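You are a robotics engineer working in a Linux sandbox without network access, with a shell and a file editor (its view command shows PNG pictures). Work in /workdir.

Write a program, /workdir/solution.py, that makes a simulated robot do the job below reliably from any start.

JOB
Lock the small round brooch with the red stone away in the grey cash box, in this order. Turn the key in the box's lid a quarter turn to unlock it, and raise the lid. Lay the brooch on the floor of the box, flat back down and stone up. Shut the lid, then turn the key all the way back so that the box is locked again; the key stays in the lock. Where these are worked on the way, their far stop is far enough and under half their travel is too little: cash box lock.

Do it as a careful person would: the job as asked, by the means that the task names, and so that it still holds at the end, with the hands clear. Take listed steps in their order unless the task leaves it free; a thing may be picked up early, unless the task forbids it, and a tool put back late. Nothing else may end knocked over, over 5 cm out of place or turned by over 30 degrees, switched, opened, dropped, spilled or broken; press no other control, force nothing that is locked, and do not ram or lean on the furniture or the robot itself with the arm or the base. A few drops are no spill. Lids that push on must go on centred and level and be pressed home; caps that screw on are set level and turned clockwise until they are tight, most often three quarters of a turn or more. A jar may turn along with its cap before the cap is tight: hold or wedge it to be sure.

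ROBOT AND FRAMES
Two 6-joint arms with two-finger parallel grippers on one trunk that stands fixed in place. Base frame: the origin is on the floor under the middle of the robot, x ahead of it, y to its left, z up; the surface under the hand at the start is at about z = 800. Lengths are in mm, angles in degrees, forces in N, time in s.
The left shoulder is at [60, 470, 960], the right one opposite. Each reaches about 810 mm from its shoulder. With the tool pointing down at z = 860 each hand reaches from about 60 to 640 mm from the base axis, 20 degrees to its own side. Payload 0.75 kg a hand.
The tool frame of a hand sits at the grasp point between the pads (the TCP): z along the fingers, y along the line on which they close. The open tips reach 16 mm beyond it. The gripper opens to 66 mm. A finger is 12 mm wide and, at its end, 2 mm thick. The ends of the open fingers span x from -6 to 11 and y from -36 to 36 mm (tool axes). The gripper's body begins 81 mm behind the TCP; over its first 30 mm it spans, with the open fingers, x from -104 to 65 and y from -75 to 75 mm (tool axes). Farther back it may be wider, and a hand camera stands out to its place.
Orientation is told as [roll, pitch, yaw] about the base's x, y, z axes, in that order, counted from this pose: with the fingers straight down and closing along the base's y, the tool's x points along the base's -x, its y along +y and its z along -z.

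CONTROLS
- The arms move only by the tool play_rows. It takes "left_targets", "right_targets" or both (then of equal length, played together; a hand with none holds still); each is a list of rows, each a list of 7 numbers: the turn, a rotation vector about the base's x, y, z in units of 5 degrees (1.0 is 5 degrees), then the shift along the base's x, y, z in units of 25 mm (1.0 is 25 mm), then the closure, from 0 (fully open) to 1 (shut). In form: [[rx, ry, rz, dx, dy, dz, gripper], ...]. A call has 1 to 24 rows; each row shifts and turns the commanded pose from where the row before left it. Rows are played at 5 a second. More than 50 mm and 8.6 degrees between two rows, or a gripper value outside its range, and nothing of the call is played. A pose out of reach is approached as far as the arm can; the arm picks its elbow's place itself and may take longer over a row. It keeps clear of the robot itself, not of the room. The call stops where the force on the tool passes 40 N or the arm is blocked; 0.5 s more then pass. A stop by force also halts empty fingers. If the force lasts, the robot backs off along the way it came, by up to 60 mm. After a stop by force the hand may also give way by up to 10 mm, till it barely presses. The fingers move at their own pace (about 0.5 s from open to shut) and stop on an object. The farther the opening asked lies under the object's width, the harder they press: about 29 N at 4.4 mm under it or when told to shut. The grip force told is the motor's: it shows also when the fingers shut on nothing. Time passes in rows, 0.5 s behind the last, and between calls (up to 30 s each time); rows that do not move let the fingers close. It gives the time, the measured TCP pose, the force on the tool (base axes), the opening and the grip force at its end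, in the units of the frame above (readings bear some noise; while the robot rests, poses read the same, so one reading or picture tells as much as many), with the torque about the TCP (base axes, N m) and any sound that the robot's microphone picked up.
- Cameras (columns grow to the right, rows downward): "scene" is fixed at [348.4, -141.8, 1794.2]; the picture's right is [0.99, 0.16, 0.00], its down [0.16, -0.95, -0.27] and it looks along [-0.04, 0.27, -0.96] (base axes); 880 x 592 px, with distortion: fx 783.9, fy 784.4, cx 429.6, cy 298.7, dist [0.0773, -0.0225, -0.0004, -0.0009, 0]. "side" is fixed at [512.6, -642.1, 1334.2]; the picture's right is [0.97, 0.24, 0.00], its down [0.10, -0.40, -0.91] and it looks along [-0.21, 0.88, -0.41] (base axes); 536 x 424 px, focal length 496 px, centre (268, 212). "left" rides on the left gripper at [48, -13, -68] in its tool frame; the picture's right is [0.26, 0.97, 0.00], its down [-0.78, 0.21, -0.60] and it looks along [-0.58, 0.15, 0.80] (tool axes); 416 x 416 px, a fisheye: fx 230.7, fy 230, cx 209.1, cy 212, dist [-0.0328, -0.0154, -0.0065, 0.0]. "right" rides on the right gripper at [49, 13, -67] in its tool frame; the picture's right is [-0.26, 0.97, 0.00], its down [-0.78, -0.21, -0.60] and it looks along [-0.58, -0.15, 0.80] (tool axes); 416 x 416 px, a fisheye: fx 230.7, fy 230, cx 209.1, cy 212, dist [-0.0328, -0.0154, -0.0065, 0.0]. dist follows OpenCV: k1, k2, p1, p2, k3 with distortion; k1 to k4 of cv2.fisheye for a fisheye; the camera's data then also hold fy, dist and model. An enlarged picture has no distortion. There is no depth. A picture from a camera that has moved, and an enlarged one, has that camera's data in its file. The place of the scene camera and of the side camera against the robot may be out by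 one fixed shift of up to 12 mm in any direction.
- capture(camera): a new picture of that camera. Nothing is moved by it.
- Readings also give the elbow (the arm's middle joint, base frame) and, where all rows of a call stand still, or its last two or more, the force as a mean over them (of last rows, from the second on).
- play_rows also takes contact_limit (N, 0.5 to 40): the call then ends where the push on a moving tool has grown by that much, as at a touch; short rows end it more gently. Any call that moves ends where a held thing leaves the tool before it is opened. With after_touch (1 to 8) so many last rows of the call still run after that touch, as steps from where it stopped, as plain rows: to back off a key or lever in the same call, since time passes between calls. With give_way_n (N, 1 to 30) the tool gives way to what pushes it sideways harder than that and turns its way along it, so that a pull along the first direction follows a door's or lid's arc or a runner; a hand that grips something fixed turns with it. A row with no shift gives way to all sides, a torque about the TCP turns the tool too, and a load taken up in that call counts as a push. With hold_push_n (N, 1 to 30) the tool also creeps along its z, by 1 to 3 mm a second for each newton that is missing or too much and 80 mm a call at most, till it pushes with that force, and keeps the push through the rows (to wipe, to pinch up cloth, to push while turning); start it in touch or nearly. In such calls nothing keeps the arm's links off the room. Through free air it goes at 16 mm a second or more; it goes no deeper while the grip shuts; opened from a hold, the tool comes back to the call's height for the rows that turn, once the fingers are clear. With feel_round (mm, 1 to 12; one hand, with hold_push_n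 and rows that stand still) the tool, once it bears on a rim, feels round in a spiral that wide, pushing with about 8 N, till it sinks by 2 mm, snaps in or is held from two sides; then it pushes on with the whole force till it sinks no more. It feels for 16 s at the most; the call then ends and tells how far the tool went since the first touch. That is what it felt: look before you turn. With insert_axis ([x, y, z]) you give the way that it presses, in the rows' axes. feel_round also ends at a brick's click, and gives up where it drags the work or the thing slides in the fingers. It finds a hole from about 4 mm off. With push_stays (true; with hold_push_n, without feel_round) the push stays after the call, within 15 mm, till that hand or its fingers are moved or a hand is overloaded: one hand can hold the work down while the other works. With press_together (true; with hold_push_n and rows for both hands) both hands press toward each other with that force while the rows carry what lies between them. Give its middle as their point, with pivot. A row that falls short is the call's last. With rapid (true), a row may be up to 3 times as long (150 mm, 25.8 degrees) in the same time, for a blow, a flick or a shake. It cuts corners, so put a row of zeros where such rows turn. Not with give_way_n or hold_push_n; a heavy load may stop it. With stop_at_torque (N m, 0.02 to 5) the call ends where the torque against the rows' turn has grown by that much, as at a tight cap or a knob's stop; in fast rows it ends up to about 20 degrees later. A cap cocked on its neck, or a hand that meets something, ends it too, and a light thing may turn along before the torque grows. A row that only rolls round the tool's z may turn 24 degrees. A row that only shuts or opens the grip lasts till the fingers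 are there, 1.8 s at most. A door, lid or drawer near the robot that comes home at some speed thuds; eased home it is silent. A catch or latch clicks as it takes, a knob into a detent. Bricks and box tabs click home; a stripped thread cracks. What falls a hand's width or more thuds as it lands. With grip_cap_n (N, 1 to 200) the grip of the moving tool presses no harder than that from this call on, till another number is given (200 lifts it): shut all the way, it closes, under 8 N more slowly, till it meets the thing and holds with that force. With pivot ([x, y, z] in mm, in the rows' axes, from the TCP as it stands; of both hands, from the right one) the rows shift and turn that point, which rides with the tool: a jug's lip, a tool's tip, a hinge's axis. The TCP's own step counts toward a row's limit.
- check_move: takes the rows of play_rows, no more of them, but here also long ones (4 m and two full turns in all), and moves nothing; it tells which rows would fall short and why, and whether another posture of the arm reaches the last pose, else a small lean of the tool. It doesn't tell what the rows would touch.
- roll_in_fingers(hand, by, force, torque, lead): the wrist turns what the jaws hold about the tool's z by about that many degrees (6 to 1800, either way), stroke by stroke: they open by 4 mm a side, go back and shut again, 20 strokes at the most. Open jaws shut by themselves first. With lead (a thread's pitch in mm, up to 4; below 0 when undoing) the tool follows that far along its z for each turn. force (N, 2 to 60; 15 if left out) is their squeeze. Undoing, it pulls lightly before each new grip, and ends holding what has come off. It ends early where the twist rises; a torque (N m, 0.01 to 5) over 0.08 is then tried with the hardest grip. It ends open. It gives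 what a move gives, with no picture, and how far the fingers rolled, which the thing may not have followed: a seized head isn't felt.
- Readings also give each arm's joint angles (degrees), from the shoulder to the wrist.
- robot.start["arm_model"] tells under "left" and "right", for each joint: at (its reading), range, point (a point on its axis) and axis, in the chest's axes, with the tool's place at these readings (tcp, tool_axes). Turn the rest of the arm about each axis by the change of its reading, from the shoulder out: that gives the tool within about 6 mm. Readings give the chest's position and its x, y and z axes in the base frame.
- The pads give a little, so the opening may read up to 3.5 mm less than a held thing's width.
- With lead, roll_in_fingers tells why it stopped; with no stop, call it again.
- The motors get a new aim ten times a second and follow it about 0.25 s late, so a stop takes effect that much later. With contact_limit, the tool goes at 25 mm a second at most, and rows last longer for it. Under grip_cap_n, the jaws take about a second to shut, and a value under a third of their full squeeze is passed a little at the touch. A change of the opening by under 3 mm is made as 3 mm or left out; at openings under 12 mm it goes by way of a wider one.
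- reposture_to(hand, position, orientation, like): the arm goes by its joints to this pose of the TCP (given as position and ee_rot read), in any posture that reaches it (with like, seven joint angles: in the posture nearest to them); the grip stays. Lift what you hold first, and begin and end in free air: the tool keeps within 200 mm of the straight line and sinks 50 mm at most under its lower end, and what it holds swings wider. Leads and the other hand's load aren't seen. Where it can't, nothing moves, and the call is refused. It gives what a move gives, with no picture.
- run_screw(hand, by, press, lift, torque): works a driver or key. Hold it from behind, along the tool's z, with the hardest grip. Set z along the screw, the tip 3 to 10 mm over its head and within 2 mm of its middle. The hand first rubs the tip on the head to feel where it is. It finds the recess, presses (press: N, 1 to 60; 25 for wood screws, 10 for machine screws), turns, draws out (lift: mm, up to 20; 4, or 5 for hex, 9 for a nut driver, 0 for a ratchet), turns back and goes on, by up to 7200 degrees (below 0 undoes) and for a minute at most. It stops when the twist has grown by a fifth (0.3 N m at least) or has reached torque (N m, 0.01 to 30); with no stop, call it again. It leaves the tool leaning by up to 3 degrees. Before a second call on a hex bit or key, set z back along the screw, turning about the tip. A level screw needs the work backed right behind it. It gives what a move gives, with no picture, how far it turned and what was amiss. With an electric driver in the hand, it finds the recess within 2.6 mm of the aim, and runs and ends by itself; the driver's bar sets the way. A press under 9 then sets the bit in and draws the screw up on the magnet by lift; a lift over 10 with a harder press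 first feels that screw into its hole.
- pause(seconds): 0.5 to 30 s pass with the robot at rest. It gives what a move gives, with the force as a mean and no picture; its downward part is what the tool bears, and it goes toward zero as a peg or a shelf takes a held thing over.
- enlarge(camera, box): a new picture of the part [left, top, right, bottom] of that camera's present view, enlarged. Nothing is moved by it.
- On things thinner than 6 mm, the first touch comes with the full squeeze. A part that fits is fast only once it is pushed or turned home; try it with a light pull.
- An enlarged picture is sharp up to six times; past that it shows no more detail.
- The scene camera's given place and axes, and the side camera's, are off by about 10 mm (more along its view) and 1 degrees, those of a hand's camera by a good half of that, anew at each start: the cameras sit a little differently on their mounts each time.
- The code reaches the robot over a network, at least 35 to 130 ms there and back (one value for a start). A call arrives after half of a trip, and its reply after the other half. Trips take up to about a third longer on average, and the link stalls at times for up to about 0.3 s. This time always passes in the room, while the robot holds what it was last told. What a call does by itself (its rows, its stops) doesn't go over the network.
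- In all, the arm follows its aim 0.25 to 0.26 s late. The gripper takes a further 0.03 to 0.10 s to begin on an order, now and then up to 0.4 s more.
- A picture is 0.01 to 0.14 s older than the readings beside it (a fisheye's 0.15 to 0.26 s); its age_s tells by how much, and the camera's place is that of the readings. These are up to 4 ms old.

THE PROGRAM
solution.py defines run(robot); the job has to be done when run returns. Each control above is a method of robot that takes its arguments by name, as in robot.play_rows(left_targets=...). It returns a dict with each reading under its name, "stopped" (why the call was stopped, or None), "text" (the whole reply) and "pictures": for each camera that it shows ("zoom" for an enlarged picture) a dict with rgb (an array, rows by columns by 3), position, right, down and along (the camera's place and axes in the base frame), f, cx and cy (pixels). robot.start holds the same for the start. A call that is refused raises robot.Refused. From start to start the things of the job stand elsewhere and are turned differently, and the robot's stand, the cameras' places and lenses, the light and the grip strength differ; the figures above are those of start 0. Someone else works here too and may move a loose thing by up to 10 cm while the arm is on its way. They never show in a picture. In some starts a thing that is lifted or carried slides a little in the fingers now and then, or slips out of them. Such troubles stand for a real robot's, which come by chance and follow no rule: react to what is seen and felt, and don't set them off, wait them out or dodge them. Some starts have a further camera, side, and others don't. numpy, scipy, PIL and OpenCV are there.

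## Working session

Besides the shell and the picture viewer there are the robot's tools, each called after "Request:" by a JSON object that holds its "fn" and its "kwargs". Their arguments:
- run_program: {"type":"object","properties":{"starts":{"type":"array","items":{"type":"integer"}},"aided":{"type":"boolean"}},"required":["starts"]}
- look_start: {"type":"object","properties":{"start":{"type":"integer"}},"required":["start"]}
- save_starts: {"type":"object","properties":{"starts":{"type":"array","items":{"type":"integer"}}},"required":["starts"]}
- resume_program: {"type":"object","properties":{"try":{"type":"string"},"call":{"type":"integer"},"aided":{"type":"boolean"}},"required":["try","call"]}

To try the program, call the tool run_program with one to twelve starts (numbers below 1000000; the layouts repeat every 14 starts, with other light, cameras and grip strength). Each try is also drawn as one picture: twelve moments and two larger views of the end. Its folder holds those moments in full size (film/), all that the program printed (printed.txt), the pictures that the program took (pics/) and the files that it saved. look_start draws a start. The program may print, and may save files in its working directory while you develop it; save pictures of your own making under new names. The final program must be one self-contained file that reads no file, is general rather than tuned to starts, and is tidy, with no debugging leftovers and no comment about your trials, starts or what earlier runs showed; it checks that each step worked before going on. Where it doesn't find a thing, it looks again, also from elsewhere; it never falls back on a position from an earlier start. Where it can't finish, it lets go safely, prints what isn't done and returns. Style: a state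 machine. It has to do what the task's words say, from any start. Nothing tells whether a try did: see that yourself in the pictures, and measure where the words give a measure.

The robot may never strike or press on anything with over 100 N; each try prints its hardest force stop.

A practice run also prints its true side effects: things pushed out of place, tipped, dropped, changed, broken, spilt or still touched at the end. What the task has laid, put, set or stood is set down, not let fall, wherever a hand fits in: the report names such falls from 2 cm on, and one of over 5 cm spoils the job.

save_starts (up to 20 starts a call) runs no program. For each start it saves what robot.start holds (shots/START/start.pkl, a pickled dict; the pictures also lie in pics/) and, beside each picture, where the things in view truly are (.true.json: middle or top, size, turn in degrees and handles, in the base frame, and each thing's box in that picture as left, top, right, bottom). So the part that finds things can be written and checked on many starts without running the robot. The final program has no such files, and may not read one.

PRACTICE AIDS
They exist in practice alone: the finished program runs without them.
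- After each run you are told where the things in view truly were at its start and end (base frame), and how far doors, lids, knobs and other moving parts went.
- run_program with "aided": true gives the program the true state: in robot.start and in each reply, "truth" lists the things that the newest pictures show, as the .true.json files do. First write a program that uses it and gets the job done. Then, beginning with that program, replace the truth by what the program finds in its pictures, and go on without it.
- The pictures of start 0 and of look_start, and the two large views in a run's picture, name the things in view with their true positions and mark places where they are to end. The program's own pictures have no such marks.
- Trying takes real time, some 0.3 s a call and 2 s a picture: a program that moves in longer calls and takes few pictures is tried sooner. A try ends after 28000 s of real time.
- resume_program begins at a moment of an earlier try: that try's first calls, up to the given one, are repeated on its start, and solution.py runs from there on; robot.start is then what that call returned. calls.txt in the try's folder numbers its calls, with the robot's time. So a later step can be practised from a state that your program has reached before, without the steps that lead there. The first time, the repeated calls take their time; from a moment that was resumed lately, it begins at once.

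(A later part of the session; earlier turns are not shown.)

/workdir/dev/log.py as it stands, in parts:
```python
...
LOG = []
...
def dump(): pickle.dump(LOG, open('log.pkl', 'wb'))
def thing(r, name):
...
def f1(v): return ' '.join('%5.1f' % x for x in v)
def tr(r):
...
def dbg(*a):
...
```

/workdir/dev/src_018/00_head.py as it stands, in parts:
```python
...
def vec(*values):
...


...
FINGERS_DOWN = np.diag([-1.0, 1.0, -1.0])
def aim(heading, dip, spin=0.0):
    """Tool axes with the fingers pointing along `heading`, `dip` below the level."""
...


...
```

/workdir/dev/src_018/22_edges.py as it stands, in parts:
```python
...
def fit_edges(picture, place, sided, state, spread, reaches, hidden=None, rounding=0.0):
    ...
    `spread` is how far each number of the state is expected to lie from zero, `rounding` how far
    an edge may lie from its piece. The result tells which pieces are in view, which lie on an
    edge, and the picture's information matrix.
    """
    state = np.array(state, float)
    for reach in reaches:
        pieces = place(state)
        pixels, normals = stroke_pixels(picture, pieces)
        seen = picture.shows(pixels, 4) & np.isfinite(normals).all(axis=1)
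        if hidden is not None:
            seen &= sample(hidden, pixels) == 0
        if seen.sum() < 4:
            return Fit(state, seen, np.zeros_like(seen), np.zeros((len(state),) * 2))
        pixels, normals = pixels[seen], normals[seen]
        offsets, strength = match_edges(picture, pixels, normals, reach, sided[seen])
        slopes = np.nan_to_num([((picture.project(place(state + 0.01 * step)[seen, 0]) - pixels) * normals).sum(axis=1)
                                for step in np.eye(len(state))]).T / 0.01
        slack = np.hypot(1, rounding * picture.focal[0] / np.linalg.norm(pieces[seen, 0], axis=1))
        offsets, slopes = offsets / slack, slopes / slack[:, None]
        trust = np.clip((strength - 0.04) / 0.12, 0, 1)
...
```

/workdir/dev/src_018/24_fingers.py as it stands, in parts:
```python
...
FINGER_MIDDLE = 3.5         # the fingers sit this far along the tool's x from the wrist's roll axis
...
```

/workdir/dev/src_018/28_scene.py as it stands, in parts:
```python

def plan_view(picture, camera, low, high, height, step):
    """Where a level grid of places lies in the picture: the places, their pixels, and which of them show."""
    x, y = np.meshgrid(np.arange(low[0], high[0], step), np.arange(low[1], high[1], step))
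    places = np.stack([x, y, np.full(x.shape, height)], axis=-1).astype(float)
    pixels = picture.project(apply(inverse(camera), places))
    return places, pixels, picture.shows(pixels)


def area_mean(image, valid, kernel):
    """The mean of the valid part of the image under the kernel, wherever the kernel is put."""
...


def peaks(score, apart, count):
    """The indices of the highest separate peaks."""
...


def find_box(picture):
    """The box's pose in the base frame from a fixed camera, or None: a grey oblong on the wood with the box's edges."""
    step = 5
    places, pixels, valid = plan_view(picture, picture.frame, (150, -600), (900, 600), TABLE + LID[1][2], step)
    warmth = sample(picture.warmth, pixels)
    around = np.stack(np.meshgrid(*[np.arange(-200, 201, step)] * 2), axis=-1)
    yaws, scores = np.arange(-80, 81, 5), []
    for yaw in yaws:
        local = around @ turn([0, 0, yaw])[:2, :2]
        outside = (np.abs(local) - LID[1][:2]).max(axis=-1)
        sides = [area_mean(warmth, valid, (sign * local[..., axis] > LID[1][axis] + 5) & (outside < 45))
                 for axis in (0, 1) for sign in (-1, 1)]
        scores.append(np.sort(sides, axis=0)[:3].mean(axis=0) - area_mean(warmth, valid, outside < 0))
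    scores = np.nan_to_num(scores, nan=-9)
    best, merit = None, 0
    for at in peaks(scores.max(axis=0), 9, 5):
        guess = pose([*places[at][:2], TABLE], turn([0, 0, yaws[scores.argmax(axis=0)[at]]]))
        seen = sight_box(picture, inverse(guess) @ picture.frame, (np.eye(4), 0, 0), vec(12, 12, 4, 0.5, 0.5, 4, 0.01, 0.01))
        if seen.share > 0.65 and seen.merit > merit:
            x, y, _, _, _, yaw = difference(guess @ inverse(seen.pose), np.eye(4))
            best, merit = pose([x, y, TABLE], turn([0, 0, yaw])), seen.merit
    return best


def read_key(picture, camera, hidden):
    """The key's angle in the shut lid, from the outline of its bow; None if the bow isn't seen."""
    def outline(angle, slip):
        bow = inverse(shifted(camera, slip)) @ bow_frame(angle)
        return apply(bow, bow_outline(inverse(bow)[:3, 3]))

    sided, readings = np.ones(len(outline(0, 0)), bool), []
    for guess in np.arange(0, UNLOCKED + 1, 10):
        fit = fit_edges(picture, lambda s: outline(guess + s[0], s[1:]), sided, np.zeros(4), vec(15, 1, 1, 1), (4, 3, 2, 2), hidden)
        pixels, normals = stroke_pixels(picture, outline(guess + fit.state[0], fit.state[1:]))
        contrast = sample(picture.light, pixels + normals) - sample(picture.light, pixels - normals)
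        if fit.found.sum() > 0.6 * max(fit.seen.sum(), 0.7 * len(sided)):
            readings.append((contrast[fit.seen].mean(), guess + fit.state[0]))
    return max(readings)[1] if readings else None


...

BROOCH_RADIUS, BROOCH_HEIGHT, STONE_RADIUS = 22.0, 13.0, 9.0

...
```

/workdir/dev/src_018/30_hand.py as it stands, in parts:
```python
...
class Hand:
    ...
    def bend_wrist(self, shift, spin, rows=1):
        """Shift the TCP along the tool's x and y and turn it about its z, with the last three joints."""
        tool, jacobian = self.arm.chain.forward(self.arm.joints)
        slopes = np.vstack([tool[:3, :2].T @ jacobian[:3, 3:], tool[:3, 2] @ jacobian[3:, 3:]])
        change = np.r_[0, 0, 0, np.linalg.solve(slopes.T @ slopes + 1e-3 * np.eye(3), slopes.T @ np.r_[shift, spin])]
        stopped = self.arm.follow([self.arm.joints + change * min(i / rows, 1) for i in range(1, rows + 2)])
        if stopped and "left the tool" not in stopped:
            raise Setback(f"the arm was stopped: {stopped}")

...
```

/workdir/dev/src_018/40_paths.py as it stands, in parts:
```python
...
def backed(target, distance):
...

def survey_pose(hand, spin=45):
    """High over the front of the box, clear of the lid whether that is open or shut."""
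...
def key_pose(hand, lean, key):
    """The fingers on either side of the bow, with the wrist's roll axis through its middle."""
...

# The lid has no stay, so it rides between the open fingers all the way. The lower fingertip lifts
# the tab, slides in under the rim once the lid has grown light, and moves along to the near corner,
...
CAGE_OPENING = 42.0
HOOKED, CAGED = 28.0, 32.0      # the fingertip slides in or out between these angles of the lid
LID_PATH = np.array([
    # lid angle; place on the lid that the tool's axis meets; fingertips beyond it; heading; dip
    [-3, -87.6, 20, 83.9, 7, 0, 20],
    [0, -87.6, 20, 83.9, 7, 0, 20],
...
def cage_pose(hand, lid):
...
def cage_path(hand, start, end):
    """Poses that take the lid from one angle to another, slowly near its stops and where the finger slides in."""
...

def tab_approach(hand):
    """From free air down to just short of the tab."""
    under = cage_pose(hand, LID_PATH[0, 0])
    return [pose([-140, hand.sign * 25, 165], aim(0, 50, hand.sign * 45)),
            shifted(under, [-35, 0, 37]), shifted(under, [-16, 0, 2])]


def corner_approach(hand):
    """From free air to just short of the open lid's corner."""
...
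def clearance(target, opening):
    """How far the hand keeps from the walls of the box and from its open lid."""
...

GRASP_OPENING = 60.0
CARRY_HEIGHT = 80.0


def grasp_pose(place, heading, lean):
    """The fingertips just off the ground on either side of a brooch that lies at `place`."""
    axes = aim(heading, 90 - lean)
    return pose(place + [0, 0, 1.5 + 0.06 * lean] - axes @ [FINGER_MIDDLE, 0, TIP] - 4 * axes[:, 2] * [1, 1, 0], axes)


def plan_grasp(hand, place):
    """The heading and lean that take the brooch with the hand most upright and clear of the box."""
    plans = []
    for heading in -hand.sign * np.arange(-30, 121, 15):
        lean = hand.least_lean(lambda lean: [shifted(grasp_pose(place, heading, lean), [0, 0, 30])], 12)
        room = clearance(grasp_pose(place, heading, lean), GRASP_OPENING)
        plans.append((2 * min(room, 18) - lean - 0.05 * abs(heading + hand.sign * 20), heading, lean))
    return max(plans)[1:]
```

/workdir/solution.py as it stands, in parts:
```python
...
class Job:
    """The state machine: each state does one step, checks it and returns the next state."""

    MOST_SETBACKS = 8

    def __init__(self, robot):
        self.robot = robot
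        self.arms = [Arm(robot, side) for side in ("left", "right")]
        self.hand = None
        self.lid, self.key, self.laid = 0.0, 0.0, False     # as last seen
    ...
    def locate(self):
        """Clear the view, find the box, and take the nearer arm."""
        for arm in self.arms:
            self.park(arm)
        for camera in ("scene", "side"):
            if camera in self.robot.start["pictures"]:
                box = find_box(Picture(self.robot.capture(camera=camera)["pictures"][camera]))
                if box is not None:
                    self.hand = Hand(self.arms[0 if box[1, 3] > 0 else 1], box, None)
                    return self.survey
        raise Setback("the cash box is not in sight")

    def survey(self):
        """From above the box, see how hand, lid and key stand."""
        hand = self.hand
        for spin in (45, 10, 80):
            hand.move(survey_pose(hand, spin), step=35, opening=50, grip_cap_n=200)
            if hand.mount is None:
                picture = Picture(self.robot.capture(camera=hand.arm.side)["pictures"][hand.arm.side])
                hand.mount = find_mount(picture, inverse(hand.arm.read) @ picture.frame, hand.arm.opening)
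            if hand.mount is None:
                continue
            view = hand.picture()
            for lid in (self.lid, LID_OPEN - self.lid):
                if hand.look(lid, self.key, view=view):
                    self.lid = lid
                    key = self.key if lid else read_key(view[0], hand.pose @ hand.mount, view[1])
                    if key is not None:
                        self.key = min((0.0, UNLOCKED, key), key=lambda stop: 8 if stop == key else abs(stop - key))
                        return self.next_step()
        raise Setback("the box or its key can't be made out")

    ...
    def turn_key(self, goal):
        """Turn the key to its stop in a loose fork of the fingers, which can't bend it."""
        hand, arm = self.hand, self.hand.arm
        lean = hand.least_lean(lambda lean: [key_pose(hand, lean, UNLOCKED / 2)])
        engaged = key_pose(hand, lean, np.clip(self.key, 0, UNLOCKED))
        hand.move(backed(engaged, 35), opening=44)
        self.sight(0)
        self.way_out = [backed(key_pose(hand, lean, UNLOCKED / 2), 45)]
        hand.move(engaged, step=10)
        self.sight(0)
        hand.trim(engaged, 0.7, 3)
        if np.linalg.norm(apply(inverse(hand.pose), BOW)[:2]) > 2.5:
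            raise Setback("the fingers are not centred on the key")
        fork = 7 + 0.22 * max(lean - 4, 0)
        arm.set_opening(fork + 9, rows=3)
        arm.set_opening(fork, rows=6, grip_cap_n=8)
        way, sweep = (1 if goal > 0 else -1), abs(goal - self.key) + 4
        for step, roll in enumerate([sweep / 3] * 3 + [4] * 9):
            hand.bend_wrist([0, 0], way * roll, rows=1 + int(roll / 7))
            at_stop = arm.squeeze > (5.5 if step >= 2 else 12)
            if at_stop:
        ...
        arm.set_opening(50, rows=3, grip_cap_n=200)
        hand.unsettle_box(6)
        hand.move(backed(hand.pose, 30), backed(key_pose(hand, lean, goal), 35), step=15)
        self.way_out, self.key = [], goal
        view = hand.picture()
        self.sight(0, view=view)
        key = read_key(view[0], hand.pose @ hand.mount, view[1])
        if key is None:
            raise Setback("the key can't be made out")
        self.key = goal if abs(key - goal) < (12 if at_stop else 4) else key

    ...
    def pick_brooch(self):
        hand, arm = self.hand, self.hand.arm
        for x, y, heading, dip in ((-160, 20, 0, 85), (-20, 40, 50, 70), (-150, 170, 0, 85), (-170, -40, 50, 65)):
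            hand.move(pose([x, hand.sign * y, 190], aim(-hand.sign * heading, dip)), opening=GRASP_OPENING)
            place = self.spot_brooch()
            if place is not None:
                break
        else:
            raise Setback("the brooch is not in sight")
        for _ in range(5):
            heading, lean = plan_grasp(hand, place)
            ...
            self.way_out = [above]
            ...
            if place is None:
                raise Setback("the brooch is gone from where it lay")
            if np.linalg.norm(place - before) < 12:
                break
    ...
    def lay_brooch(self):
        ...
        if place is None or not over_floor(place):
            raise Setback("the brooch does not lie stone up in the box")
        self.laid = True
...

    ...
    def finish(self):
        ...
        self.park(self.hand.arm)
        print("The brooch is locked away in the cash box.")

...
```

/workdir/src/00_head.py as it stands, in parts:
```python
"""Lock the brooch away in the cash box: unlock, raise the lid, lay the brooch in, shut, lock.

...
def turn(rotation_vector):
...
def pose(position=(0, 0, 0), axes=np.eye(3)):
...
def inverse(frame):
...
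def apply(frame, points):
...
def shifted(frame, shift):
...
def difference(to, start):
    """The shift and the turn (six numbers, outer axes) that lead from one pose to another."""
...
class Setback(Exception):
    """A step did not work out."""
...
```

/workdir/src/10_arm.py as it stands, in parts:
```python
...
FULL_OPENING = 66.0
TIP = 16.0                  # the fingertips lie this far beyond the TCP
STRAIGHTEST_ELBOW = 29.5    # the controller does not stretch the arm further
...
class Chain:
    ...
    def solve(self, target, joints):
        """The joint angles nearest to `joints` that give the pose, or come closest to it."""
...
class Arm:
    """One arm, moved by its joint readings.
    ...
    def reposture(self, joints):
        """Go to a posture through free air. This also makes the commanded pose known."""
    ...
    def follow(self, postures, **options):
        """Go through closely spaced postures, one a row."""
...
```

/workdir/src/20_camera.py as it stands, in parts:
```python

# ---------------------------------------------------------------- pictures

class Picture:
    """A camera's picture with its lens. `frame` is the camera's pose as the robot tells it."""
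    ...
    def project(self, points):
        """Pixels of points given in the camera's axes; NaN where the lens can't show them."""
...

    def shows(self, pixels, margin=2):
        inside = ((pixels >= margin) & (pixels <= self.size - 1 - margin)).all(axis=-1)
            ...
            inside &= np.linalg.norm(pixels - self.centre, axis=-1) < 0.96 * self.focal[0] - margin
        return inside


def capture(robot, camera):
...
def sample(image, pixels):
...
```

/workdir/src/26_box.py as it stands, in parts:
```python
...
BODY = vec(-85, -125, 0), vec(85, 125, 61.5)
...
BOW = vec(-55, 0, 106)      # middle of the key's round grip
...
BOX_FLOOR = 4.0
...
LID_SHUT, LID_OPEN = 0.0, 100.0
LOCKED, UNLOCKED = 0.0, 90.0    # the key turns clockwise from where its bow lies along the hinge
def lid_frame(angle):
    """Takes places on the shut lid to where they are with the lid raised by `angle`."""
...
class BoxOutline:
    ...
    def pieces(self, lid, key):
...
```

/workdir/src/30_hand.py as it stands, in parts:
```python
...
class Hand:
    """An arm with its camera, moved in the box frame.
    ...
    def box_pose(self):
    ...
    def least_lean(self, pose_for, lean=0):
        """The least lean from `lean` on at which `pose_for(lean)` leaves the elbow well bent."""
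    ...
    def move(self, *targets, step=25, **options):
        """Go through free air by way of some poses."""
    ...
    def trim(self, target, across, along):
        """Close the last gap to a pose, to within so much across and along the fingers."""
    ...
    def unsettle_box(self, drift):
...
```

View /workdir/dev/m.png

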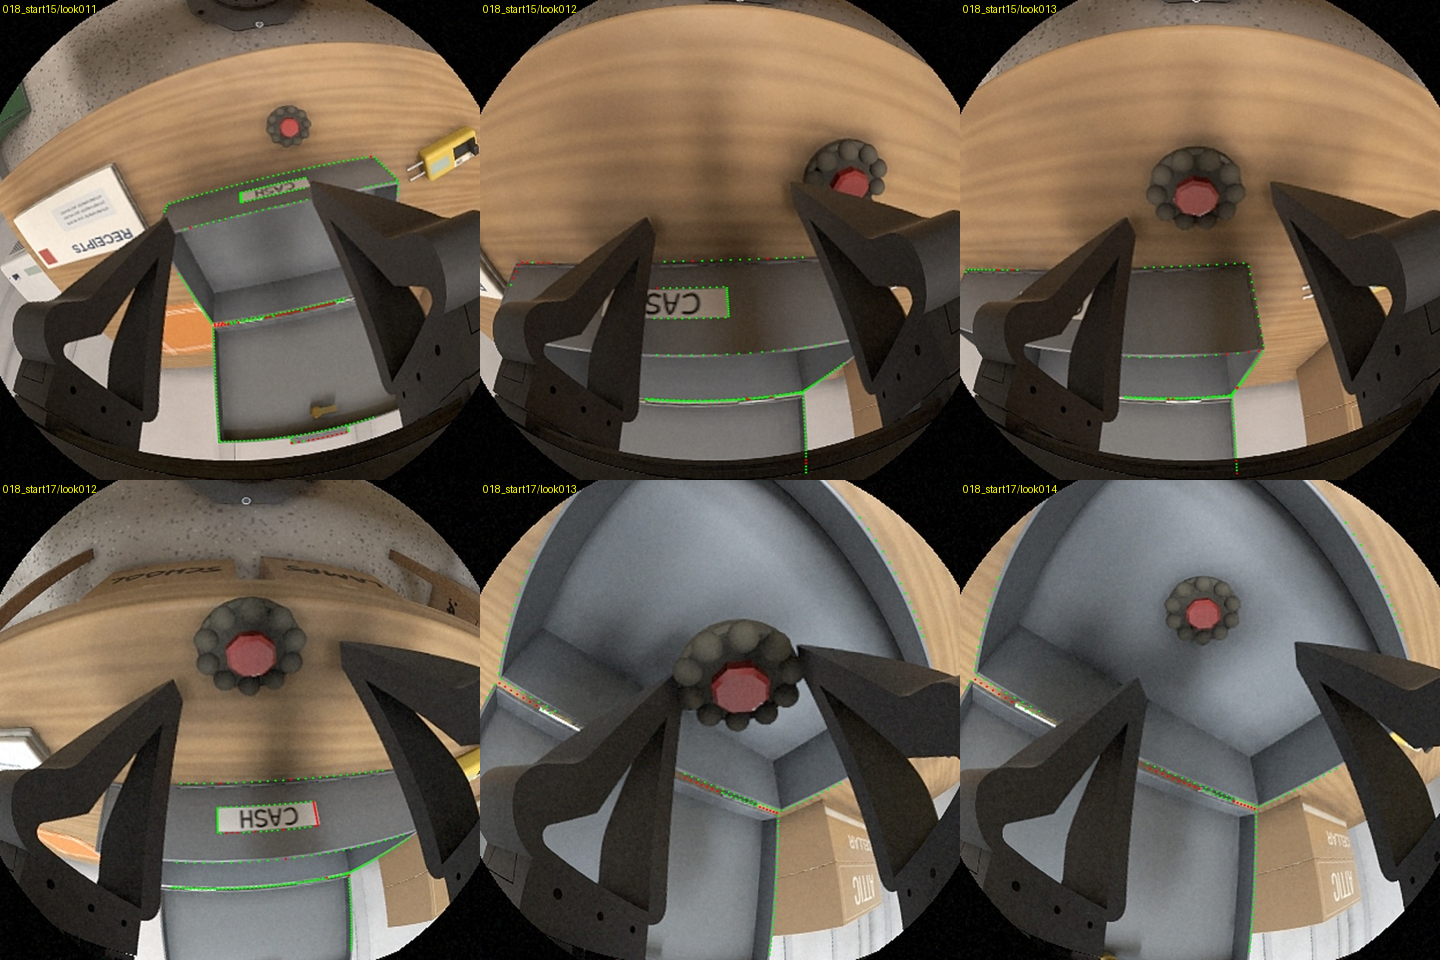

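```bash
cd /workdir; python3 - <<'E'
s=open('src/28_scene.py').read()
s=s.replace('''def find_box(picture):
    """The box's pose in the base frame from a fixed camera, or None: a grey oblong on the wood with the box's edges."""''','''def find_box(picture, lid):
    """The box's pose in the base frame, or None: a grey oblong on the wood that has the box's edges."""''')
s=s.replace('''    best, merit = None, 0
''','''    best, merit, tilt = None, 0, 3 if picture.fisheye else 0.5
''')
s=s.replace("(np.eye(4), 0, 0), vec(12, 12, 4, 0.5, 0.5, 4, 0.01, 0.01))","(np.eye(4), lid, LOCKED),\n                         vec(12, 12, 4, tilt, tilt, 4, 0.01, 0.01))")
s=s.replace("if fit.found.sum() > 0.6 * max(","if fit.found.sum() > 0.5 * max(")
a=s.index('BROOCH_RADIUS, BROOCH_HEIGHT')
s=s[:a]+'''BROOCH_RADIUS, STONE_RADIUS, STONE_HEIGHT = 22.0, 9.0, 9.5


def over_floor(place):
    return (np.abs(place[:2]) < BODY[1][:2]).all()


def find_brooch(picture, camera, hidden=None):
    """Where the brooch lies stone up, on the table or in the open box: a red spot in a dark ring. Or None."""
    step = 1.5
    places, pixels, valid = plan_view(picture, camera, (-330, -330), (100, 330), STONE_HEIGHT, step, hidden)
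    redness, light = sample(picture.redness, pixels), sample(picture.light, pixels)
    radius = np.hypot(*np.meshgrid(*[np.arange(-21, 21.1, step)] * 2))
    stone, ring = radius < STONE_RADIUS - 2, (radius > STONE_RADIUS + 4) & (radius < BROOCH_RADIUS - 3)
    score = area_mean(redness, valid, stone) - area_mean(redness, valid, ring)
    score -= np.maximum(area_mean(light, valid, ring) - area_mean(light, valid, stone) - 0.1, 0)
    for at in peaks(score, 9, 1):
        if score[at] > 0.35:
            near = valid & (np.linalg.norm(places - places[at], axis=-1) < STONE_RADIUS + 5)
            red = near & (redness > np.percentile(redness[near], 90) - score[at] / 2)
            spot, eye = places[red].mean(axis=0), camera[:3, 3]
            ground = BOX_FLOOR * over_floor(spot)
            return np.r_[(spot + (eye - spot) * ground / (eye - spot)[2])[:2], ground]
    return None


def find_clutter(picture, camera, hidden, place):
    """The places round the brooch whose colour is not that of the bare ground."""
    places, pixels, valid = plan_view(picture, camera, place - 60, place + 60, place[2] + STONE_HEIGHT, 3, hidden)
    valid &= np.linalg.norm((places - place)[..., :2], axis=-1) > BROOCH_RADIUS + 7
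    warmth = sample(picture.warmth, pixels)[valid]
    return places[valid][np.abs(warmth - np.median(warmth)) > 0.3]
'''
s=s.replace('''def plan_view(picture, camera, low, high, height, step):''','''def plan_view(picture, camera, low, high, height, step, hidden=None):''')
s=s.replace('''    return places, pixels, picture.shows(pixels)
''','''    return places, pixels, picture.shows(pixels, 2, hidden)
''')
open('src/28_scene.py','w').write(s)
s=open('src/20_camera.py').read()
s=s.replace('''    def shows(self, pixels, margin=2):''','''    def shows(self, pixels, margin, hidden=None):''').replace('''        return inside
''','''        return inside if hidden is None else inside & (sample(hidden, pixels) == 0)
''')
open('src/20_camera.py','w').write(s)
s=open('src/22_edges.py').read()
s=s.replace('''picture.shows(pixels, 4) & np.isfinite(normals).all(axis=1)
        if hidden is not None:
            seen &= sample(hidden, pixels) == 0
''','''picture.shows(pixels, 4, hidden) & np.isfinite(normals).all(axis=1)
''')
open('src/22_edges.py','w').write(s)

s=open('src/40_paths.py').read()
s=s.replace('''def tab_approach(hand):''','''def cage_angle(hand):
    """The angle of the lid that goes best with where the hand is."""
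    return min(np.arange(UNHOOKED, LID_OPEN, 0.5), key=lambda lid: np.linalg.norm(hand.miss(cage_pose(hand, lid))))


def tab_approach(hand):''')
s=s.replace('''HOOKED, CAGED = 28.0, 32.0 ''','''UNHOOKED = -3.0                 # in angles of the lid: the fingertip is under the tab and clear of it
HOOKED, CAGED = 28.0, 32.0 ''').replace("    [-3, -87.6","    [UNHOOKED, -87.6").replace("LID_PATH[0, 0]","UNHOOKED")
a=s.index('GRASP_OPENING = 60.0')
s=s[:a]+'''GRASP_OPENING = 60.0
GRASP_HEIGHT = 3.6          # of the fingertips over the ground, below the middle of the brooch's beads
CARRY_HEIGHT = 78.0         # of the brooch over the table


def search_pose(hand, x, y, heading):
    def looking_down(lean):
        return pose([x, y, 175], aim(heading, 90 - lean))

    return looking_down(hand.least_lean(looking_down, 3))


def grasp_pose(place, heading, lean, rise=0.0):
    """The fingertips on either side of a brooch that lies at `place`, or so much higher."""
    axes = aim(heading, 90 - lean)
    tips = place + [0, 0, GRASP_HEIGHT + rise] + 3 * axes[:, 2] * [1, 1, 0]
    return pose(tips - axes @ [FINGER_MIDDLE, 0, TIP], axes)


def plan_grasp(hand, place, clutter):
    """The heading and lean that take the brooch with the hand most upright and clear of other things, or None."""
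    plans = []
    for heading in -hand.sign * np.arange(-45, 136, 15):
        least = hand.least_lean(lambda lean: grasp_pose(place, heading, lean, CARRY_HEIGHT), 12)
        for lean in range(least, 36, 6):
            grasp = grasp_pose(place, heading, lean)
            room = clearance(grasp, GRASP_OPENING)
            beside = np.abs((clutter - place) @ aim(heading, 90))
            crowded = np.sum((beside[:, 0] < 14) & (beside[:, 1] < 45))
            if room > 3:
                plans.append((2 * min(room, 18) - lean - 0.05 * abs(heading + hand.sign * 20) - crowded, heading, lean))
    return max(plans)[1:] if plans else None
'''
open('src/40_paths.py','w').write(s)
E
cat > src/50_job.py <<'E'


# ---------------------------------------------------------------- the job

class Job:
    """The state machine: each state does one step, checks it and returns the next state."""

    MOST_SETBACKS = 12

    def __init__(self, robot):
        self.robot = robot
        self.troubles = (Setback, robot.Refused, np.linalg.LinAlgError)
        self.arms = [Arm(robot, side) for side in ("left", "right")]
        self.fixed_cameras = [camera for camera in ("scene", "side") if camera in robot.start["pictures"]]
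        self.parking = cycle([(340, 400, 1080), (250, 480, 1120), (380, 250, 1150)])
        self.survey_spins = cycle([45, 20, 70])
        self.hand = None                                        # the hand at work
        self.lid, self.key, self.laid = LID_SHUT, LOCKED, False  # as last seen
        self.brooch = self.plan = None                          # where it lies, and how to take it
        self.riding = False                                     # the lid rests on the fingers
        self.rest = None                                        # the pose that sets the held brooch down
        self.way_out = []                                       # poses that lead from the work to free air

    def run(self):
        state, setbacks = self.locate, 0
        while state:
            try:
                state = state()
            except self.troubles as trouble:
                setbacks += 1
                print(f"{state.__name__}: {trouble}")
                state = self.recover if setbacks <= self.MOST_SETBACKS else self.give_up

    def next_step(self):
        if not self.hand.arm.command_known:
            return self.survey
        if self.lid == LID_OPEN and not self.laid:
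            return self.seek_brooch
        if self.hand.sign * self.hand.box_pose[1, 3] < -20:
            return self.change_hands
        if self.lid == LID_OPEN:
            return self.shut_lid
        if self.laid:
            return self.finish if self.key == LOCKED else self.lock
        return self.raise_lid if self.key == UNLOCKED else self.unlock

    # ---- finding the box

    def park(self, arm, place):
        arm.reposture(arm.chain.solve(pose(vec(*place) * [1, arm.sign, 1], FINGERS_DOWN), arm.joints))

    def locate(self):
        """Clear the view, find the box, and take the nearer arm."""
        place = next(self.parking)
        for arm in self.arms:
            self.park(arm, place)
        for camera in self.fixed_cameras + ["left", "right"]:
            box = find_box(capture(self.robot, camera), self.lid)
            if box is not None:
                self.hand = Hand(self.arms[0 if box[1, 3] > 0 else 1], box)
                return self.survey
        raise Setback("the cash box is not in sight")

    def withdraw(self):
        self.hand.move(survey_pose(self.hand))
        self.park(self.hand.arm, (340, 400, 1080))

    def change_hands(self):
        self.withdraw()
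        self.hand = Hand(self.arms[self.hand.arm is self.arms[0]], self.hand.box_pose)
        return self.survey

    def survey(self):
        """From above the box, see how hand, lid and key stand."""
        hand, arm = self.hand, self.hand.arm
        for _ in range(3):
            hand.move(survey_pose(hand, next(self.survey_spins)), step=35, opening=50, grip_cap_n=FULL_GRIP)
            if not arm.command_known:
                arm.reposture(arm.joints)
            view = hand.picture()
            lid = hand.look(view, (self.lid, LID_OPEN - self.lid), self.key)
            if lid is not None:
                self.lid = LID_OPEN if lid > LID_OPEN / 2 else LID_SHUT
                if self.lid == LID_SHUT:
                    self.note_key(view, self.key, 12)
                return self.next_step()
            hand.unsettle_box(40)
        self.hand = None
        raise Setback("the box can't be made out from close by")

    def sight(self, lid, others=(), lid_spread=0.01, within=5.0):
        """Sight the box, and see that its lid is at this angle rather than at one of the others."""
        view = self.hand.picture()
        seen = self.hand.look(view, (lid, *others), self.key, lid_spread)
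        if seen is None:
            raise Setback("the box is not where it was")
        if abs(seen - lid) > within:
            raise Setback(f"the lid is at {seen:.0f} degrees instead of {lid:.0f}")
        return view

    # ---- the key

    def note_key(self, view, expected, within):
        key = read_key(view[0], self.hand.pose @ self.hand.mount, view[1])
        if key is None:
            raise Setback("the key can't be made out")
        self.key = expected if abs(key - expected) < within else key

    def unlock(self):
        return self.turn_key(UNLOCKED)

    def lock(self):
        return self.turn_key(LOCKED)

    def turn_key(self, goal):
        """Turn the key to its stop in a loose fork of the fingers, which can't bend it."""
        hand, arm = self.hand, self.hand.arm
        lean = hand.least_lean(lambda lean: key_pose(hand, lean, UNLOCKED / 2))
        start = np.clip(self.key, LOCKED, UNLOCKED)
        engaged = key_pose(hand, lean, start)
        hand.move(over_key(hand, lean, start), opening=44)
        self.sight(LID_SHUT)
        self.way_out = [over_key(hand, lean, UNLOCKED / 2)]
        hand.move(backed(engaged, 15), engaged, step=8)
        self.sight(LID_SHUT)
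        hand.trim(engaged, 0.8, 2)
        if np.linalg.norm(hand.miss(engaged) * [1, 1, 0.5]) > 2.5:
            raise Setback("the fingers are not centred on the key")
        fork = 7 + 0.22 * max(lean - 4, 0)
        arm.set_opening(fork + 8, rows=3)
        arm.set_opening(fork, rows=6, grip_cap_n=KEY_GRIP)
        self.key = UNLOCKED / 2
        at_stop = self.roll_key(engaged, 1 if goal == UNLOCKED else -1, abs(goal - start))
        arm.set_opening(50, rows=3, grip_cap_n=FULL_GRIP)
        hand.unsettle_box(6)
        hand.move(backed(hand.pose, 15), over_key(hand, lean, goal), step=15)
        self.way_out = []
        self.note_key(self.sight(LID_SHUT), goal, 12 if at_stop else 3)
        if self.key != goal:
            raise Setback(f"the key stands at {self.key:.0f} degrees instead of {goal:.0f}")
        return self.next_step()

    def roll_key(self, engaged, way, travel):
        """Roll the fork, keeping it on the bow, and tell whether the key's stop has pried at the fingers."""
        hand, strides = self.hand, 1 + int(travel / 24)
        for step, roll in enumerate([(travel + 4) / strides] * strides + [3.5] * 11, 1):
            miss = hand.miss(engaged)
            try:
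                hand.nudge(np.clip(miss - np.clip(miss, -1.5, 1.5), -3, 3), way * roll)
            except Stopped as stop:
                if "left the tool" not in str(stop):    # the loose fork doesn't always touch the bow
                    raise
            if hand.arm.squeeze > (5.5 if step >= strides else 14):
                return True
        return False

    # ---- the lid

    def swing_lid(self, start, end):
        """Take the lid along between two angles, and see that it hasn't stayed behind or fallen."""
        hand = self.hand
        self.riding = True
        hand.follow(cage_path(hand, start, end))
        hand.unsettle_box(5)
        lid = hand.look(hand.picture(), (end, LID_SHUT, LID_OPEN), self.key, 3)
        if lid is not None and abs(lid - end) > 15:
            self.riding, self.way_out = False, [backed(hand.pose, 50)]
            raise Setback("the lid did not come along")

    def raise_lid(self):
        hand = self.hand
        high, facing, near = tab_approach(hand)
        hand.move(high, facing, opening=CAGE_OPENING)
        self.way_out = [facing, high]
        self.sight(LID_SHUT)
        hand.move(near, step=12)
        self.way_out = [near, facing, high]
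        self.sight(LID_SHUT)
        hand.move(cage_pose(hand, UNHOOKED), step=5)
        hand.trim(cage_pose(hand, UNHOOKED), 2.5, 1.2)
        self.swing_lid(UNHOOKED, HOOKED)
        hand.follow(cage_path(hand, HOOKED, LID_OPEN))
        self.riding, self.way_out = False, corner_approach(hand)[::-1]
        hand.unsettle_box(8)
        hand.arm.set_opening(GRASP_OPENING)
        hand.move(self.way_out[0], step=12)
        self.sight(LID_OPEN, [LID_SHUT], lid_spread=3, within=8)
        self.lid = LID_OPEN
        self.leave()
        return self.next_step()

    def shut_lid(self):
        hand = self.hand
        approach = corner_approach(hand)
        hand.move(shifted(hand.pose, [-20, 0, 50]), *approach, opening=GRASP_OPENING)
        self.way_out = approach[::-1]
        self.sight(LID_OPEN, [LID_SHUT])
        hand.move(cage_pose(hand, LID_OPEN), step=10)
        hand.arm.set_opening(CAGE_OPENING)
        self.swing_lid(LID_OPEN, CAGED)
        self.swing_lid(CAGED, HOOKED)
        self.lower_lid(HOOKED)
        hand.move(*self.way_out[:2], step=10)
        self.way_out = self.way_out[2:]
        self.sight(LID_SHUT, [LID_OPEN], lid_spread=2, within=1.5)
        self.lid = LID_SHUT
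        self.leave()
        return self.next_step()

    def lower_lid(self, start):
        self.hand.follow(cage_path(self.hand, start, UNHOOKED))
        self.riding, self.way_out = False, tab_approach(self.hand)[::-1]
        self.hand.unsettle_box(8)

    # ---- the brooch

    def spot_brooch(self):
        """Look for the brooch with the hand's camera, and plan how to take it."""
        hand = self.hand
        picture, hidden = view = hand.picture()
        hand.look(view, [LID_OPEN], self.key)
        camera = hand.pose @ hand.mount
        self.brooch = find_brooch(picture, camera, hidden)
        if self.brooch is not None:
            self.plan = plan_grasp(hand, self.brooch, find_clutter(picture, camera, hidden, self.brooch))
        return self.brooch is not None

    def search_places(self):
        """Where to look: in front of the box, into it, to both sides, and where a fixed camera suggests."""
        hand = self.hand
        for x, y, heading in ((-160, 20, 0), (-10, 45, 50), (-130, 170, 0), (-150, -40, 60)):
            yield x, hand.sign * y, -hand.sign * heading
        for camera in self.fixed_cameras:
            self.withdraw()
            picture = capture(self.robot, camera)
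            place = find_brooch(picture, inverse(hand.box_pose) @ picture.frame)
            if place is not None:
                yield min(place[0], -40), place[1], -hand.sign * 45

    def seek_brooch(self):
        hand = self.hand
        for place in self.search_places():
            hand.move(search_pose(hand, *place), opening=GRASP_OPENING)
            if self.spot_brooch():
                return self.pick_brooch
        raise Setback("the brooch is not in sight")

    def pick_brooch(self):
        hand, arm = self.hand, self.hand.arm
        for _ in range(5):
            if self.plan is None:
                return self.out_of_reach()
            place, (heading, lean) = self.brooch, self.plan
            self.way_out = [grasp_pose(place, heading, lean, CARRY_HEIGHT)]
            hand.move(*self.way_out, grasp_pose(place, heading, lean, 22), step=18, opening=GRASP_OPENING)
            if not self.spot_brooch():
                raise Setback("the brooch is gone from where it lay")
            if np.linalg.norm(self.brooch - place) < 10:
                break
            self.leave()
        else:
            raise Setback("the brooch is seen in a different place each time")
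        grasp = grasp_pose(self.brooch, heading, lean)
        hand.move(shifted(grasp, [0, 0, 16]), shifted(grasp, [0, 0, 2]), step=5)
        hand.trim(grasp, 1.8, 1.0)
        self.rest, self.plan = grasp, (heading, lean)
        arm.set_opening(0, rows=6, grip_cap_n=BROOCH_GRIP)
        self.check_hold()
        hand.move(shifted(grasp, [0, 0, CARRY_HEIGHT - place[2]]), step=12)
        self.check_hold()
        return self.lay_brooch

    def out_of_reach(self):
        if over_floor(self.brooch):     # it lies right, where no hand fits in
            self.laid = True
            return self.next_step()
        if self.hand.sign * apply(self.hand.box_pose, self.brooch)[1] < 0:
            return self.change_hands
        raise Setback("the brooch lies where no hand can take it")

    def holding(self):
        return 1.5 * BROOCH_RADIUS < self.hand.arm.opening < 2.2 * BROOCH_RADIUS and self.hand.arm.squeeze > 4

    def check_hold(self):
        if not self.holding():
            raise Setback("the brooch is not between the fingers")

    def lay_brooch(self):
        hand = self.hand
        place, heading = vec(0, hand.sign * 22, BOX_FLOOR), -hand.sign * 58
        lean = hand.least_lean(lambda lean: grasp_pose(place, heading, lean, 50), min(self.plan[1], 20))
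        above = grasp_pose(place, heading, lean, CARRY_HEIGHT - BOX_FLOOR)
        hand.move(above, step=18)
        self.rest, self.way_out = grasp_pose(place, heading, lean), [above]
        self.sight(LID_OPEN)
        self.set_down()
        self.leave()
        if not (self.spot_brooch() and over_floor(self.brooch)):
            raise Setback("the brooch does not lie stone up in the box")
        self.laid = True
        return self.next_step()

    def set_down(self):
        hand, rest = self.hand, self.rest
        hand.move(shifted(rest, [0, 0, hand.pose[2, 3] - rest[2, 3]]), shifted(rest, [0, 0, 14]), step=12)
        hand.move(shifted(rest, [0, 0, 1]), step=4)
        hand.trim(shifted(rest, [0, 0, 1]), 8, 1.5)
        self.check_hold()
        hand.arm.set_opening(GRASP_OPENING - 4, rows=4, grip_cap_n=FULL_GRIP)
        self.rest = None
        hand.move(shifted(rest, [0, 0, 20]), step=7)

    # ---- setbacks and the end

    def leave(self):
        while self.way_out:
            self.hand.move(self.way_out[0])
            del self.way_out[0]

    def let_go(self):
        """Put down whatever is on or in the fingers, and draw back into free air."""
        hand = self.hand
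        if self.riding:
            self.lower_lid(cage_angle(hand))
        elif self.rest is not None and self.holding():
            self.set_down()
        elif hand.arm.closure > 0.5:
            hand.arm.set_opening(50, rows=3, grip_cap_n=FULL_GRIP)
        self.rest = None
        self.leave()

    def recover(self):
        if self.hand is None:
            return self.locate
        self.let_go()
        self.hand.unsettle_box(15)
        return self.survey

    def finish(self):
        self.withdraw()
        print("The brooch is locked away in the cash box.")

    def give_up(self):
        try:
            if self.hand is not None:
                self.let_go()
                self.withdraw()
        except self.troubles as trouble:
            print(f"give_up: {trouble}")
        opened = self.laid or self.lid == LID_OPEN
        steps = {"unlock the box": opened or self.key == UNLOCKED, "raise the lid": opened,
                 "lay the brooch in": self.laid, "shut the lid": self.laid and self.lid == LID_SHUT,
                 "lock the box": self.laid and self.key == LOCKED}
        print("Not done:", ", ".join(step for step, done in steps.items() if not done) or "draw the hand back")


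def run(robot):
    Job(robot).run()
E
cat > dev/wrap.py <<'E'
def show(P,S,M,mask=None,k=1.5,gamma=.8):
    im=cv2.resize((255*(P.rgb/255)**gamma).astype(np.uint8),None,fx=k,fy=k,interpolation=cv2.INTER_CUBIC)
    px=P.project(apply(inverse(S.pose@M),S.outline.pieces(S.lid,S.key)[:,0]))
    for pts,col in ((px[S.fit.found],(0,255,0)),(px[S.fit.seen&~S.fit.found],(255,0,0))):
        for p in pts:
            if np.isfinite(p).all(): cv2.circle(im,(int(((p[0]+.5)*k-.5)*16),int(((p[1]+.5)*k-.5)*16)),12,col,-1,cv2.LINE_AA,4)
    return im
_sight_box = sight_box; _last = {'all': []}; _n = [0]
def sight_box(picture, mount, *a, **k):
    S = _sight_box(picture, mount, *a, **k); _last['all'].append((S, a)); return S
_look = Hand.look
def look(self, view, *a, **k):
    before = self.pose; _last['all'] = []; r = _look(self, view, *a, **k); _n[0] += 1
    S, a = max(_last['all'], key=lambda x: x[0].share + (x[0].lid == r))
    cv2.imwrite('look%03d.jpg' % _n[0], show(view[0], S, self.mount)[..., ::-1])
    hook = 'hook ' + f1(apply(inverse(lid_frame(S.lid)) @ self.pose, [FINGER_MIDDLE, -self.sign * self.arm.opening / 2, TIP])) if 10 < S.lid < 50 else ''
    dbg('  look%03d' % _n[0], 'BAD' if r is None else 'ok ', S.fit.found.sum(), '%.2f' % S.share, 'at', f1(self.pose[:3, 3]), 'innov', f1(difference(S.pose, before)[:3]), 'lid %.1f' % S.lid, hook, tr(self.arm.reply))
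    LOG.append(dict(n=_n[0], data=view[0].data, mount=self.mount, expected=a[0], spread=a[1], opening=self.arm.opening, pose=self.pose, q=self.arm.joints, state=_last.get('state'), truth=self.arm.reply.get('truth'), side=self.arm.side))
    return r
Hand.look = look
_note = Arm.note
def note(self, reply):
    self.reply = reply; self.force = reply[self.side + '_wrist_force']
    odd = [reply.get('stopped'), reply.get('heard')] + [k for k in reply if 'reach' in k]
    if any(odd): dbg('  !!', reply['clock'], [str(x)[:75] for x in odd], 'F', f1(self.force))
    _note(self, reply)
Arm.note = note
_pinit = Picture.__init__
def pinit(self, data): _pinit(self, data); self.data = data
Picture.__init__ = pinit
import functools
def _wrap(name):
    f = getattr(Job, name)
    @functools.wraps(f)
    def g(self, *a, **k):
        _last['state'] = name; _last['job'] = self
        dbg('==', name, self.hand.arm.reply['clock'] if self.hand else '')
        try: return f(self, *a, **k)
        except Stopped: raise
        except Exception as e: dbg('  SETBACK', e); raise
    setattr(Job, name, g)
for _name in 'locate survey change_hands unlock lock raise_lid seek_brooch turn_brooch_over pick_brooch lay_brooch shut_lid recover finish give_up'.split():
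    if hasattr(Job, _name): _wrap(_name)
def _truebrooch():
    r = _last['job'].hand.arm.reply; b, c = thing(r, 'brooch'), thing(r, 'cash box')
    return f1(turn([0, 0, -90 - c['yaw']]) @ (vec(*b['centre']) - c['centre']) + [0, 0, 30]) if b and c else ''
_fb = find_brooch
def find_brooch(*a, **k):
    r = _fb(*a, **k); dbg('  brooch', r, 'true', _truebrooch()); return r
_pg = plan_grasp
def plan_grasp(hand, place, clutter, *a, **k):
    r = _pg(hand, place, clutter, *a, **k); dbg('  plan', r, 'clutter', len(clutter)); return r
_rk = read_key
def read_key(*a, **k):
    r = _rk(*a, **k); dbg('  read_key', r and round(r, 1)); return r
_so = Arm.set_opening
def set_opening(self, o, *a, **k):
    r = _so(self, o, *a, **k); H = _last['job'].hand
    dbg('  opening %.1f ->' % o, self.opening, 'sq', self.squeeze, 'tips', f1(apply(H.pose, [FINGER_MIDDLE, 0, TIP])), 'lean %.0f' % np.degrees(np.arccos(-H.pose[2, 2])), 'q', ' '.join('%.0f' % x for x in self.joints)); return r
Arm.set_opening = set_opening
_bw = Hand.nudge
def nudge(self, shift, spin=0):
    _bw(self, shift, spin)
    if abs(spin) > 2.6: dbg('  roll %.0f' % spin, 'bow', f1(apply(inverse(self.pose), BOW)), 'open', self.arm.opening, 'sq', self.arm.squeeze, tr(self.arm.reply))
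Hand.nudge = nudge
def run(robot):
    try: Job(robot).run()
    finally: dump()
_trace = open('trace.txt', 'w'); _play = Arm.play
def play(self, commands, *a, **k):
    try: _play(self, commands, *a, **k)
    finally:
        H = _last['job'].hand
        print('%5.1f' % self.reply['clock'], _last['state'][:6], 'n%d' % len(commands), 'lead', f1((self.command_joints - self.joints)[:5]), 'q3 %.0f' % self.joints[2], 'tips', f1(apply(H.pose, [0, 0, TIP])), 'F', ' '.join('%.0f' % x for x in self.force), file=_trace, flush=True)
Arm.play = play
E
python3 - <<'E'
s=open('/workdir/src/40_paths.py').read()
s=s.replace('''# The lid has no stay''','''def over_key(hand, lean, key):
    """Clear of the bow, and leaning a little more to keep the elbow bent."""
    return backed(key_pose(hand, lean + 3, key), 35)


# The lid has no stay''')
open('/workdir/src/40_paths.py','w').write(s)
s=open('/workdir/src/10_arm.py').read()
s=s.replace('''TIP = 16.0 ''','''KEY_GRIP, BROOCH_GRIP, FULL_GRIP = 8, 20, 200   # caps on the squeeze, in N
TIP = 16.0 ''')
open('/workdir/src/10_arm.py','w').write(s)
s=open('/workdir/dev/sum.py').read()
s=s.replace("    if zs:","    out.append('hook '+' '.join(re.findall(r'hook +(\\S+)',t)))\n    if zs:")
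open('/workdir/dev/sum.py','w').write(s)
E
dev/mkd.sh
```

```text
(no output)
```

Request:
{"fn": "run_program", "kwargs": {"starts": [15,27,24], "aided": true}}

```text
start 15: the program crashed; ended at 0 s after 0 calls; force stops 0; side effects: none; picture: runs/020_start15/film.png
truly, at the start (base frame, mm): cash box lock middle [495.0, -124.0, 877.0], turned to -0.0 degrees (shut 0.0, open 90.0); cash box lid middle [548.0, -124.0, 878.0], turned to -0.0 degrees (shut 0.0, open 100.0); brooch middle [413.0, -96.0, 806.0], turned 53.0 degrees; cash box key middle [495.0, -124.0, 901.0], turned 90.0 degrees; moisture meter switch middle [450.0, 149.0, 833.0], slid to 0.0 (shut 0.0, open 22.0); moisture meter middle [469.0, 108.0, 812.0], turned -70.0 degrees; cash box middle [550.0, -124.0, 830.0], turned -90.0 degrees; stuffed envelope middle [450.0, -394.0, 812.0], turned -90.0 degrees; stuffed envelope middle [450.0, -394.0, 804.0], turned -90.0 degrees
truly, at the end (base frame, mm): cash box lock middle [495.0, -124.0, 877.0], turned to -0.0 degrees (shut 0.0, open 90.0); cash box lid middle [548.0, -124.0, 878.0], turned to -0.0 degrees (shut 0.0, open 100.0); brooch middle [413.0, -96.0, 806.0], turned 53.0 degrees; cash box key middle [495.0, -124.0, 901.0], turned 90.0 degrees; moisture meter switch middle [450.0, 149.0, 833.0], slid to 0.0 (shut 0.0, open 22.0); moisture meter middle [469.0, 108.0, 812.0], turned -70.0 degrees; cash box middle [550.0, -124.0, 830.0], turned -90.0 degrees; stuffed envelope middle [450.0, -394.0, 812.0], turned -90.0 degrees; stuffed envelope middle [450.0, -394.0, 804.0], turned -90.0 degrees
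truly, parts that move: cash box lock turns from 0 (shut) to 90 (open) degrees: -0 at the start, -0 to -0 on the way, -0 at the end; cash box lid turns from 0 (shut) to 100 (open) degrees: -0 at the start, -0 to -0 on the way, -0 at the end; moisture meter switch slides from 0 (shut) to 22 (open) mm: 0 at the start, 0 to 0 on the way, 0 at the end
Traceback (most recent call last):
  File "solution.py", line 1343, in run
    try: Job(robot).run()
         ~~~^^^^^^^
  File "solution.py", line 885, in __init__
    self.arms = [Arm(robot, side) for side in ("left", "right")]
                 ~~~^^^^^^^^^^^^^
  File "solution.py", line 146, in __init__
    self.note(robot.start)
    ~~~~~~~~~^^^^^^^^^^^^^
  File "solution.py", line 1302, in note
    _note(self, reply)
    ~~~~~^^^^^^^^^^^^^
  File "solution.py", line 1270, in note
    _note(self, reply)
    ~~~~~^^^^^^^^^^^^^
  File "solution.py", line 1270, in note
    _note(self, reply)
    ~~~~~^^^^^^^^^^^^^
  File "solution.py", line 1270, in note
    _note(self, reply)
    ~~~~~^^^^^^^^^^^^^
RecursionError: maximum recursion depth exceeded

start 27: the program crashed; ended at 0 s after 0 calls; force stops 0; side effects: none; picture: runs/020_start27/film.png
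truly, at the start (base frame, mm): cash box lock middle [495.0, 82.0, 877.0], turned to 0.0 degrees (shut 0.0, open 90.0); cash box lid middle [548.0, 82.0, 878.0], turned to -0.0 degrees (shut 0.0, open 100.0); brooch middle [361.0, 65.0, 806.0], turned -141.0 degrees; cash box key middle [495.0, 82.0, 901.0], turned 90.0 degrees; moisture meter switch middle [450.0, 355.0, 833.0], slid to 0.0 (shut 0.0, open 22.0); stuffed envelope middle [450.0, -188.0, 812.0], turned -90.0 degrees; stuffed envelope middle [450.0, -188.0, 804.0], turned -90.0 degrees; moisture meter middle [469.0, 314.0, 812.0], turned -70.0 degrees; cash box middle [550.0, 82.0, 830.0], turned -90.0 degrees
truly, at the end (base frame, mm): cash box lock middle [495.0, 82.0, 877.0], turned to 0.0 degrees (shut 0.0, open 90.0); cash box lid middle [548.0, 82.0, 878.0], turned to -0.0 degrees (shut 0.0, open 100.0); brooch middle [361.0, 65.0, 806.0], turned -141.0 degrees; cash box key middle [495.0, 82.0, 901.0], turned 90.0 degrees; moisture meter switch middle [450.0, 355.0, 833.0], slid to 0.0 (shut 0.0, open 22.0); stuffed envelope middle [450.0, -188.0, 812.0], turned -90.0 degrees; stuffed envelope middle [450.0, -188.0, 804.0], turned -90.0 degrees; moisture meter middle [469.0, 314.0, 812.0], turned -70.0 degrees; cash box middle [550.0, 82.0, 830.0], turned -90.0 degrees
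truly, parts that move: cash box lock turns from 0 (shut) to 90 (open) degrees: 0 at the start, 0 to 0 on the way, 0 at the end; cash box lid turns from 0 (shut) to 100 (open) degrees: -0 at the start, -0 to -0 on the way, -0 at the end; moisture meter switch slides from 0 (shut) to 22 (open) mm: 0 at the start, 0 to 0 on the way, 0 at the end
Traceback (most recent call last):
  File "solution.py", line 1343, in run
    try: Job(robot).run()
         ~~~^^^^^^^
  File "solution.py", line 885, in __init__
    self.arms = [Arm(robot, side) for side in ("left", "right")]
                 ~~~^^^^^^^^^^^^^
  File "solution.py", line 146, in __init__
    self.note(robot.start)
    ~~~~~~~~~^^^^^^^^^^^^^
  File "solution.py", line 1302, in note
    _note(self, reply)
    ~~~~~^^^^^^^^^^^^^
  File "solution.py", line 1270, in note
    _note(self, reply)
    ~~~~~^^^^^^^^^^^^^
  File "solution.py", line 1270, in note
    _note(self, reply)
    ~~~~~^^^^^^^^^^^^^
  File "solution.py", line 1270, in note
    _note(self, reply)
    ~~~~~^^^^^^^^^^^^^
RecursionError: maximum recursion depth exceeded

start 24: the program crashed; ended at 0 s after 0 calls; force stops 0; side effects: none; picture: runs/020_start24/film.png
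truly, at the start (base frame, mm): cash box lock middle [491.0, 20.0, 877.0], turned to 0.0 degrees (shut 0.0, open 90.0); cash box lid middle [544.0, 20.0, 878.0], turned to -0.0 degrees (shut 0.0, open 100.0); brooch middle [331.0, -62.0, 806.0], turned 84.0 degrees; cash box key middle [491.0, 20.0, 901.0], turned 90.0 degrees; stuffed envelope middle [446.0, -250.0, 812.0], turned -90.0 degrees; stuffed envelope middle [446.0, -250.0, 804.0], turned -90.0 degrees; moisture meter switch middle [446.0, 293.0, 833.0], slid to 0.0 (shut 0.0, open 22.0); moisture meter middle [465.0, 252.0, 812.0], turned -70.0 degrees; cash box middle [546.0, 20.0, 830.0], turned -90.0 degrees
truly, at the end (base frame, mm): cash box lock middle [491.0, 20.0, 877.0], turned to 0.0 degrees (shut 0.0, open 90.0); cash box lid middle [544.0, 20.0, 878.0], turned to -0.0 degrees (shut 0.0, open 100.0); brooch middle [331.0, -62.0, 806.0], turned 84.0 degrees; cash box key middle [491.0, 20.0, 901.0], turned 90.0 degrees; stuffed envelope middle [446.0, -250.0, 812.0], turned -90.0 degrees; stuffed envelope middle [446.0, -250.0, 804.0], turned -90.0 degrees; moisture meter switch middle [446.0, 293.0, 833.0], slid to 0.0 (shut 0.0, open 22.0); moisture meter middle [465.0, 252.0, 812.0], turned -70.0 degrees; cash box middle [546.0, 20.0, 830.0], turned -90.0 degrees
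truly, parts that move: cash box lock turns from 0 (shut) to 90 (open) degrees: 0 at the start, 0 to 0 on the way, 0 at the end; cash box lid turns from 0 (shut) to 100 (open) degrees: -0 at the start, -0 to -0 on the way, -0 at the end; moisture meter switch slides from 0 (shut) to 22 (open) mm: 0 at the start, 0 to 0 on the way, 0 at the end
Traceback (most recent call last):
  File "solution.py", line 1343, in run
    try: Job(robot).run()
         ~~~^^^^^^^
  File "solution.py", line 885, in __init__
    self.arms = [Arm(robot, side) for side in ("left", "right")]
                 ~~~^^^^^^^^^^^^^
  File "solution.py", line 146, in __init__
    self.note(robot.start)
    ~~~~~~~~~^^^^^^^^^^^^^
  File "solution.py", line 1302, in note
    _note(self, reply)
    ~~~~~^^^^^^^^^^^^^
  File "solution.py", line 1270, in note
    _note(self, reply)
    ~~~~~^^^^^^^^^^^^^
  File "solution.py", line 1270, in note
    _note(self, reply)
    ~~~~~^^^^^^^^^^^^^
  File "solution.py", line 1270, in note
    _note(self, reply)
    ~~~~~^^^^^^^^^^^^^
RecursionError: maximum recursion depth exceeded
```

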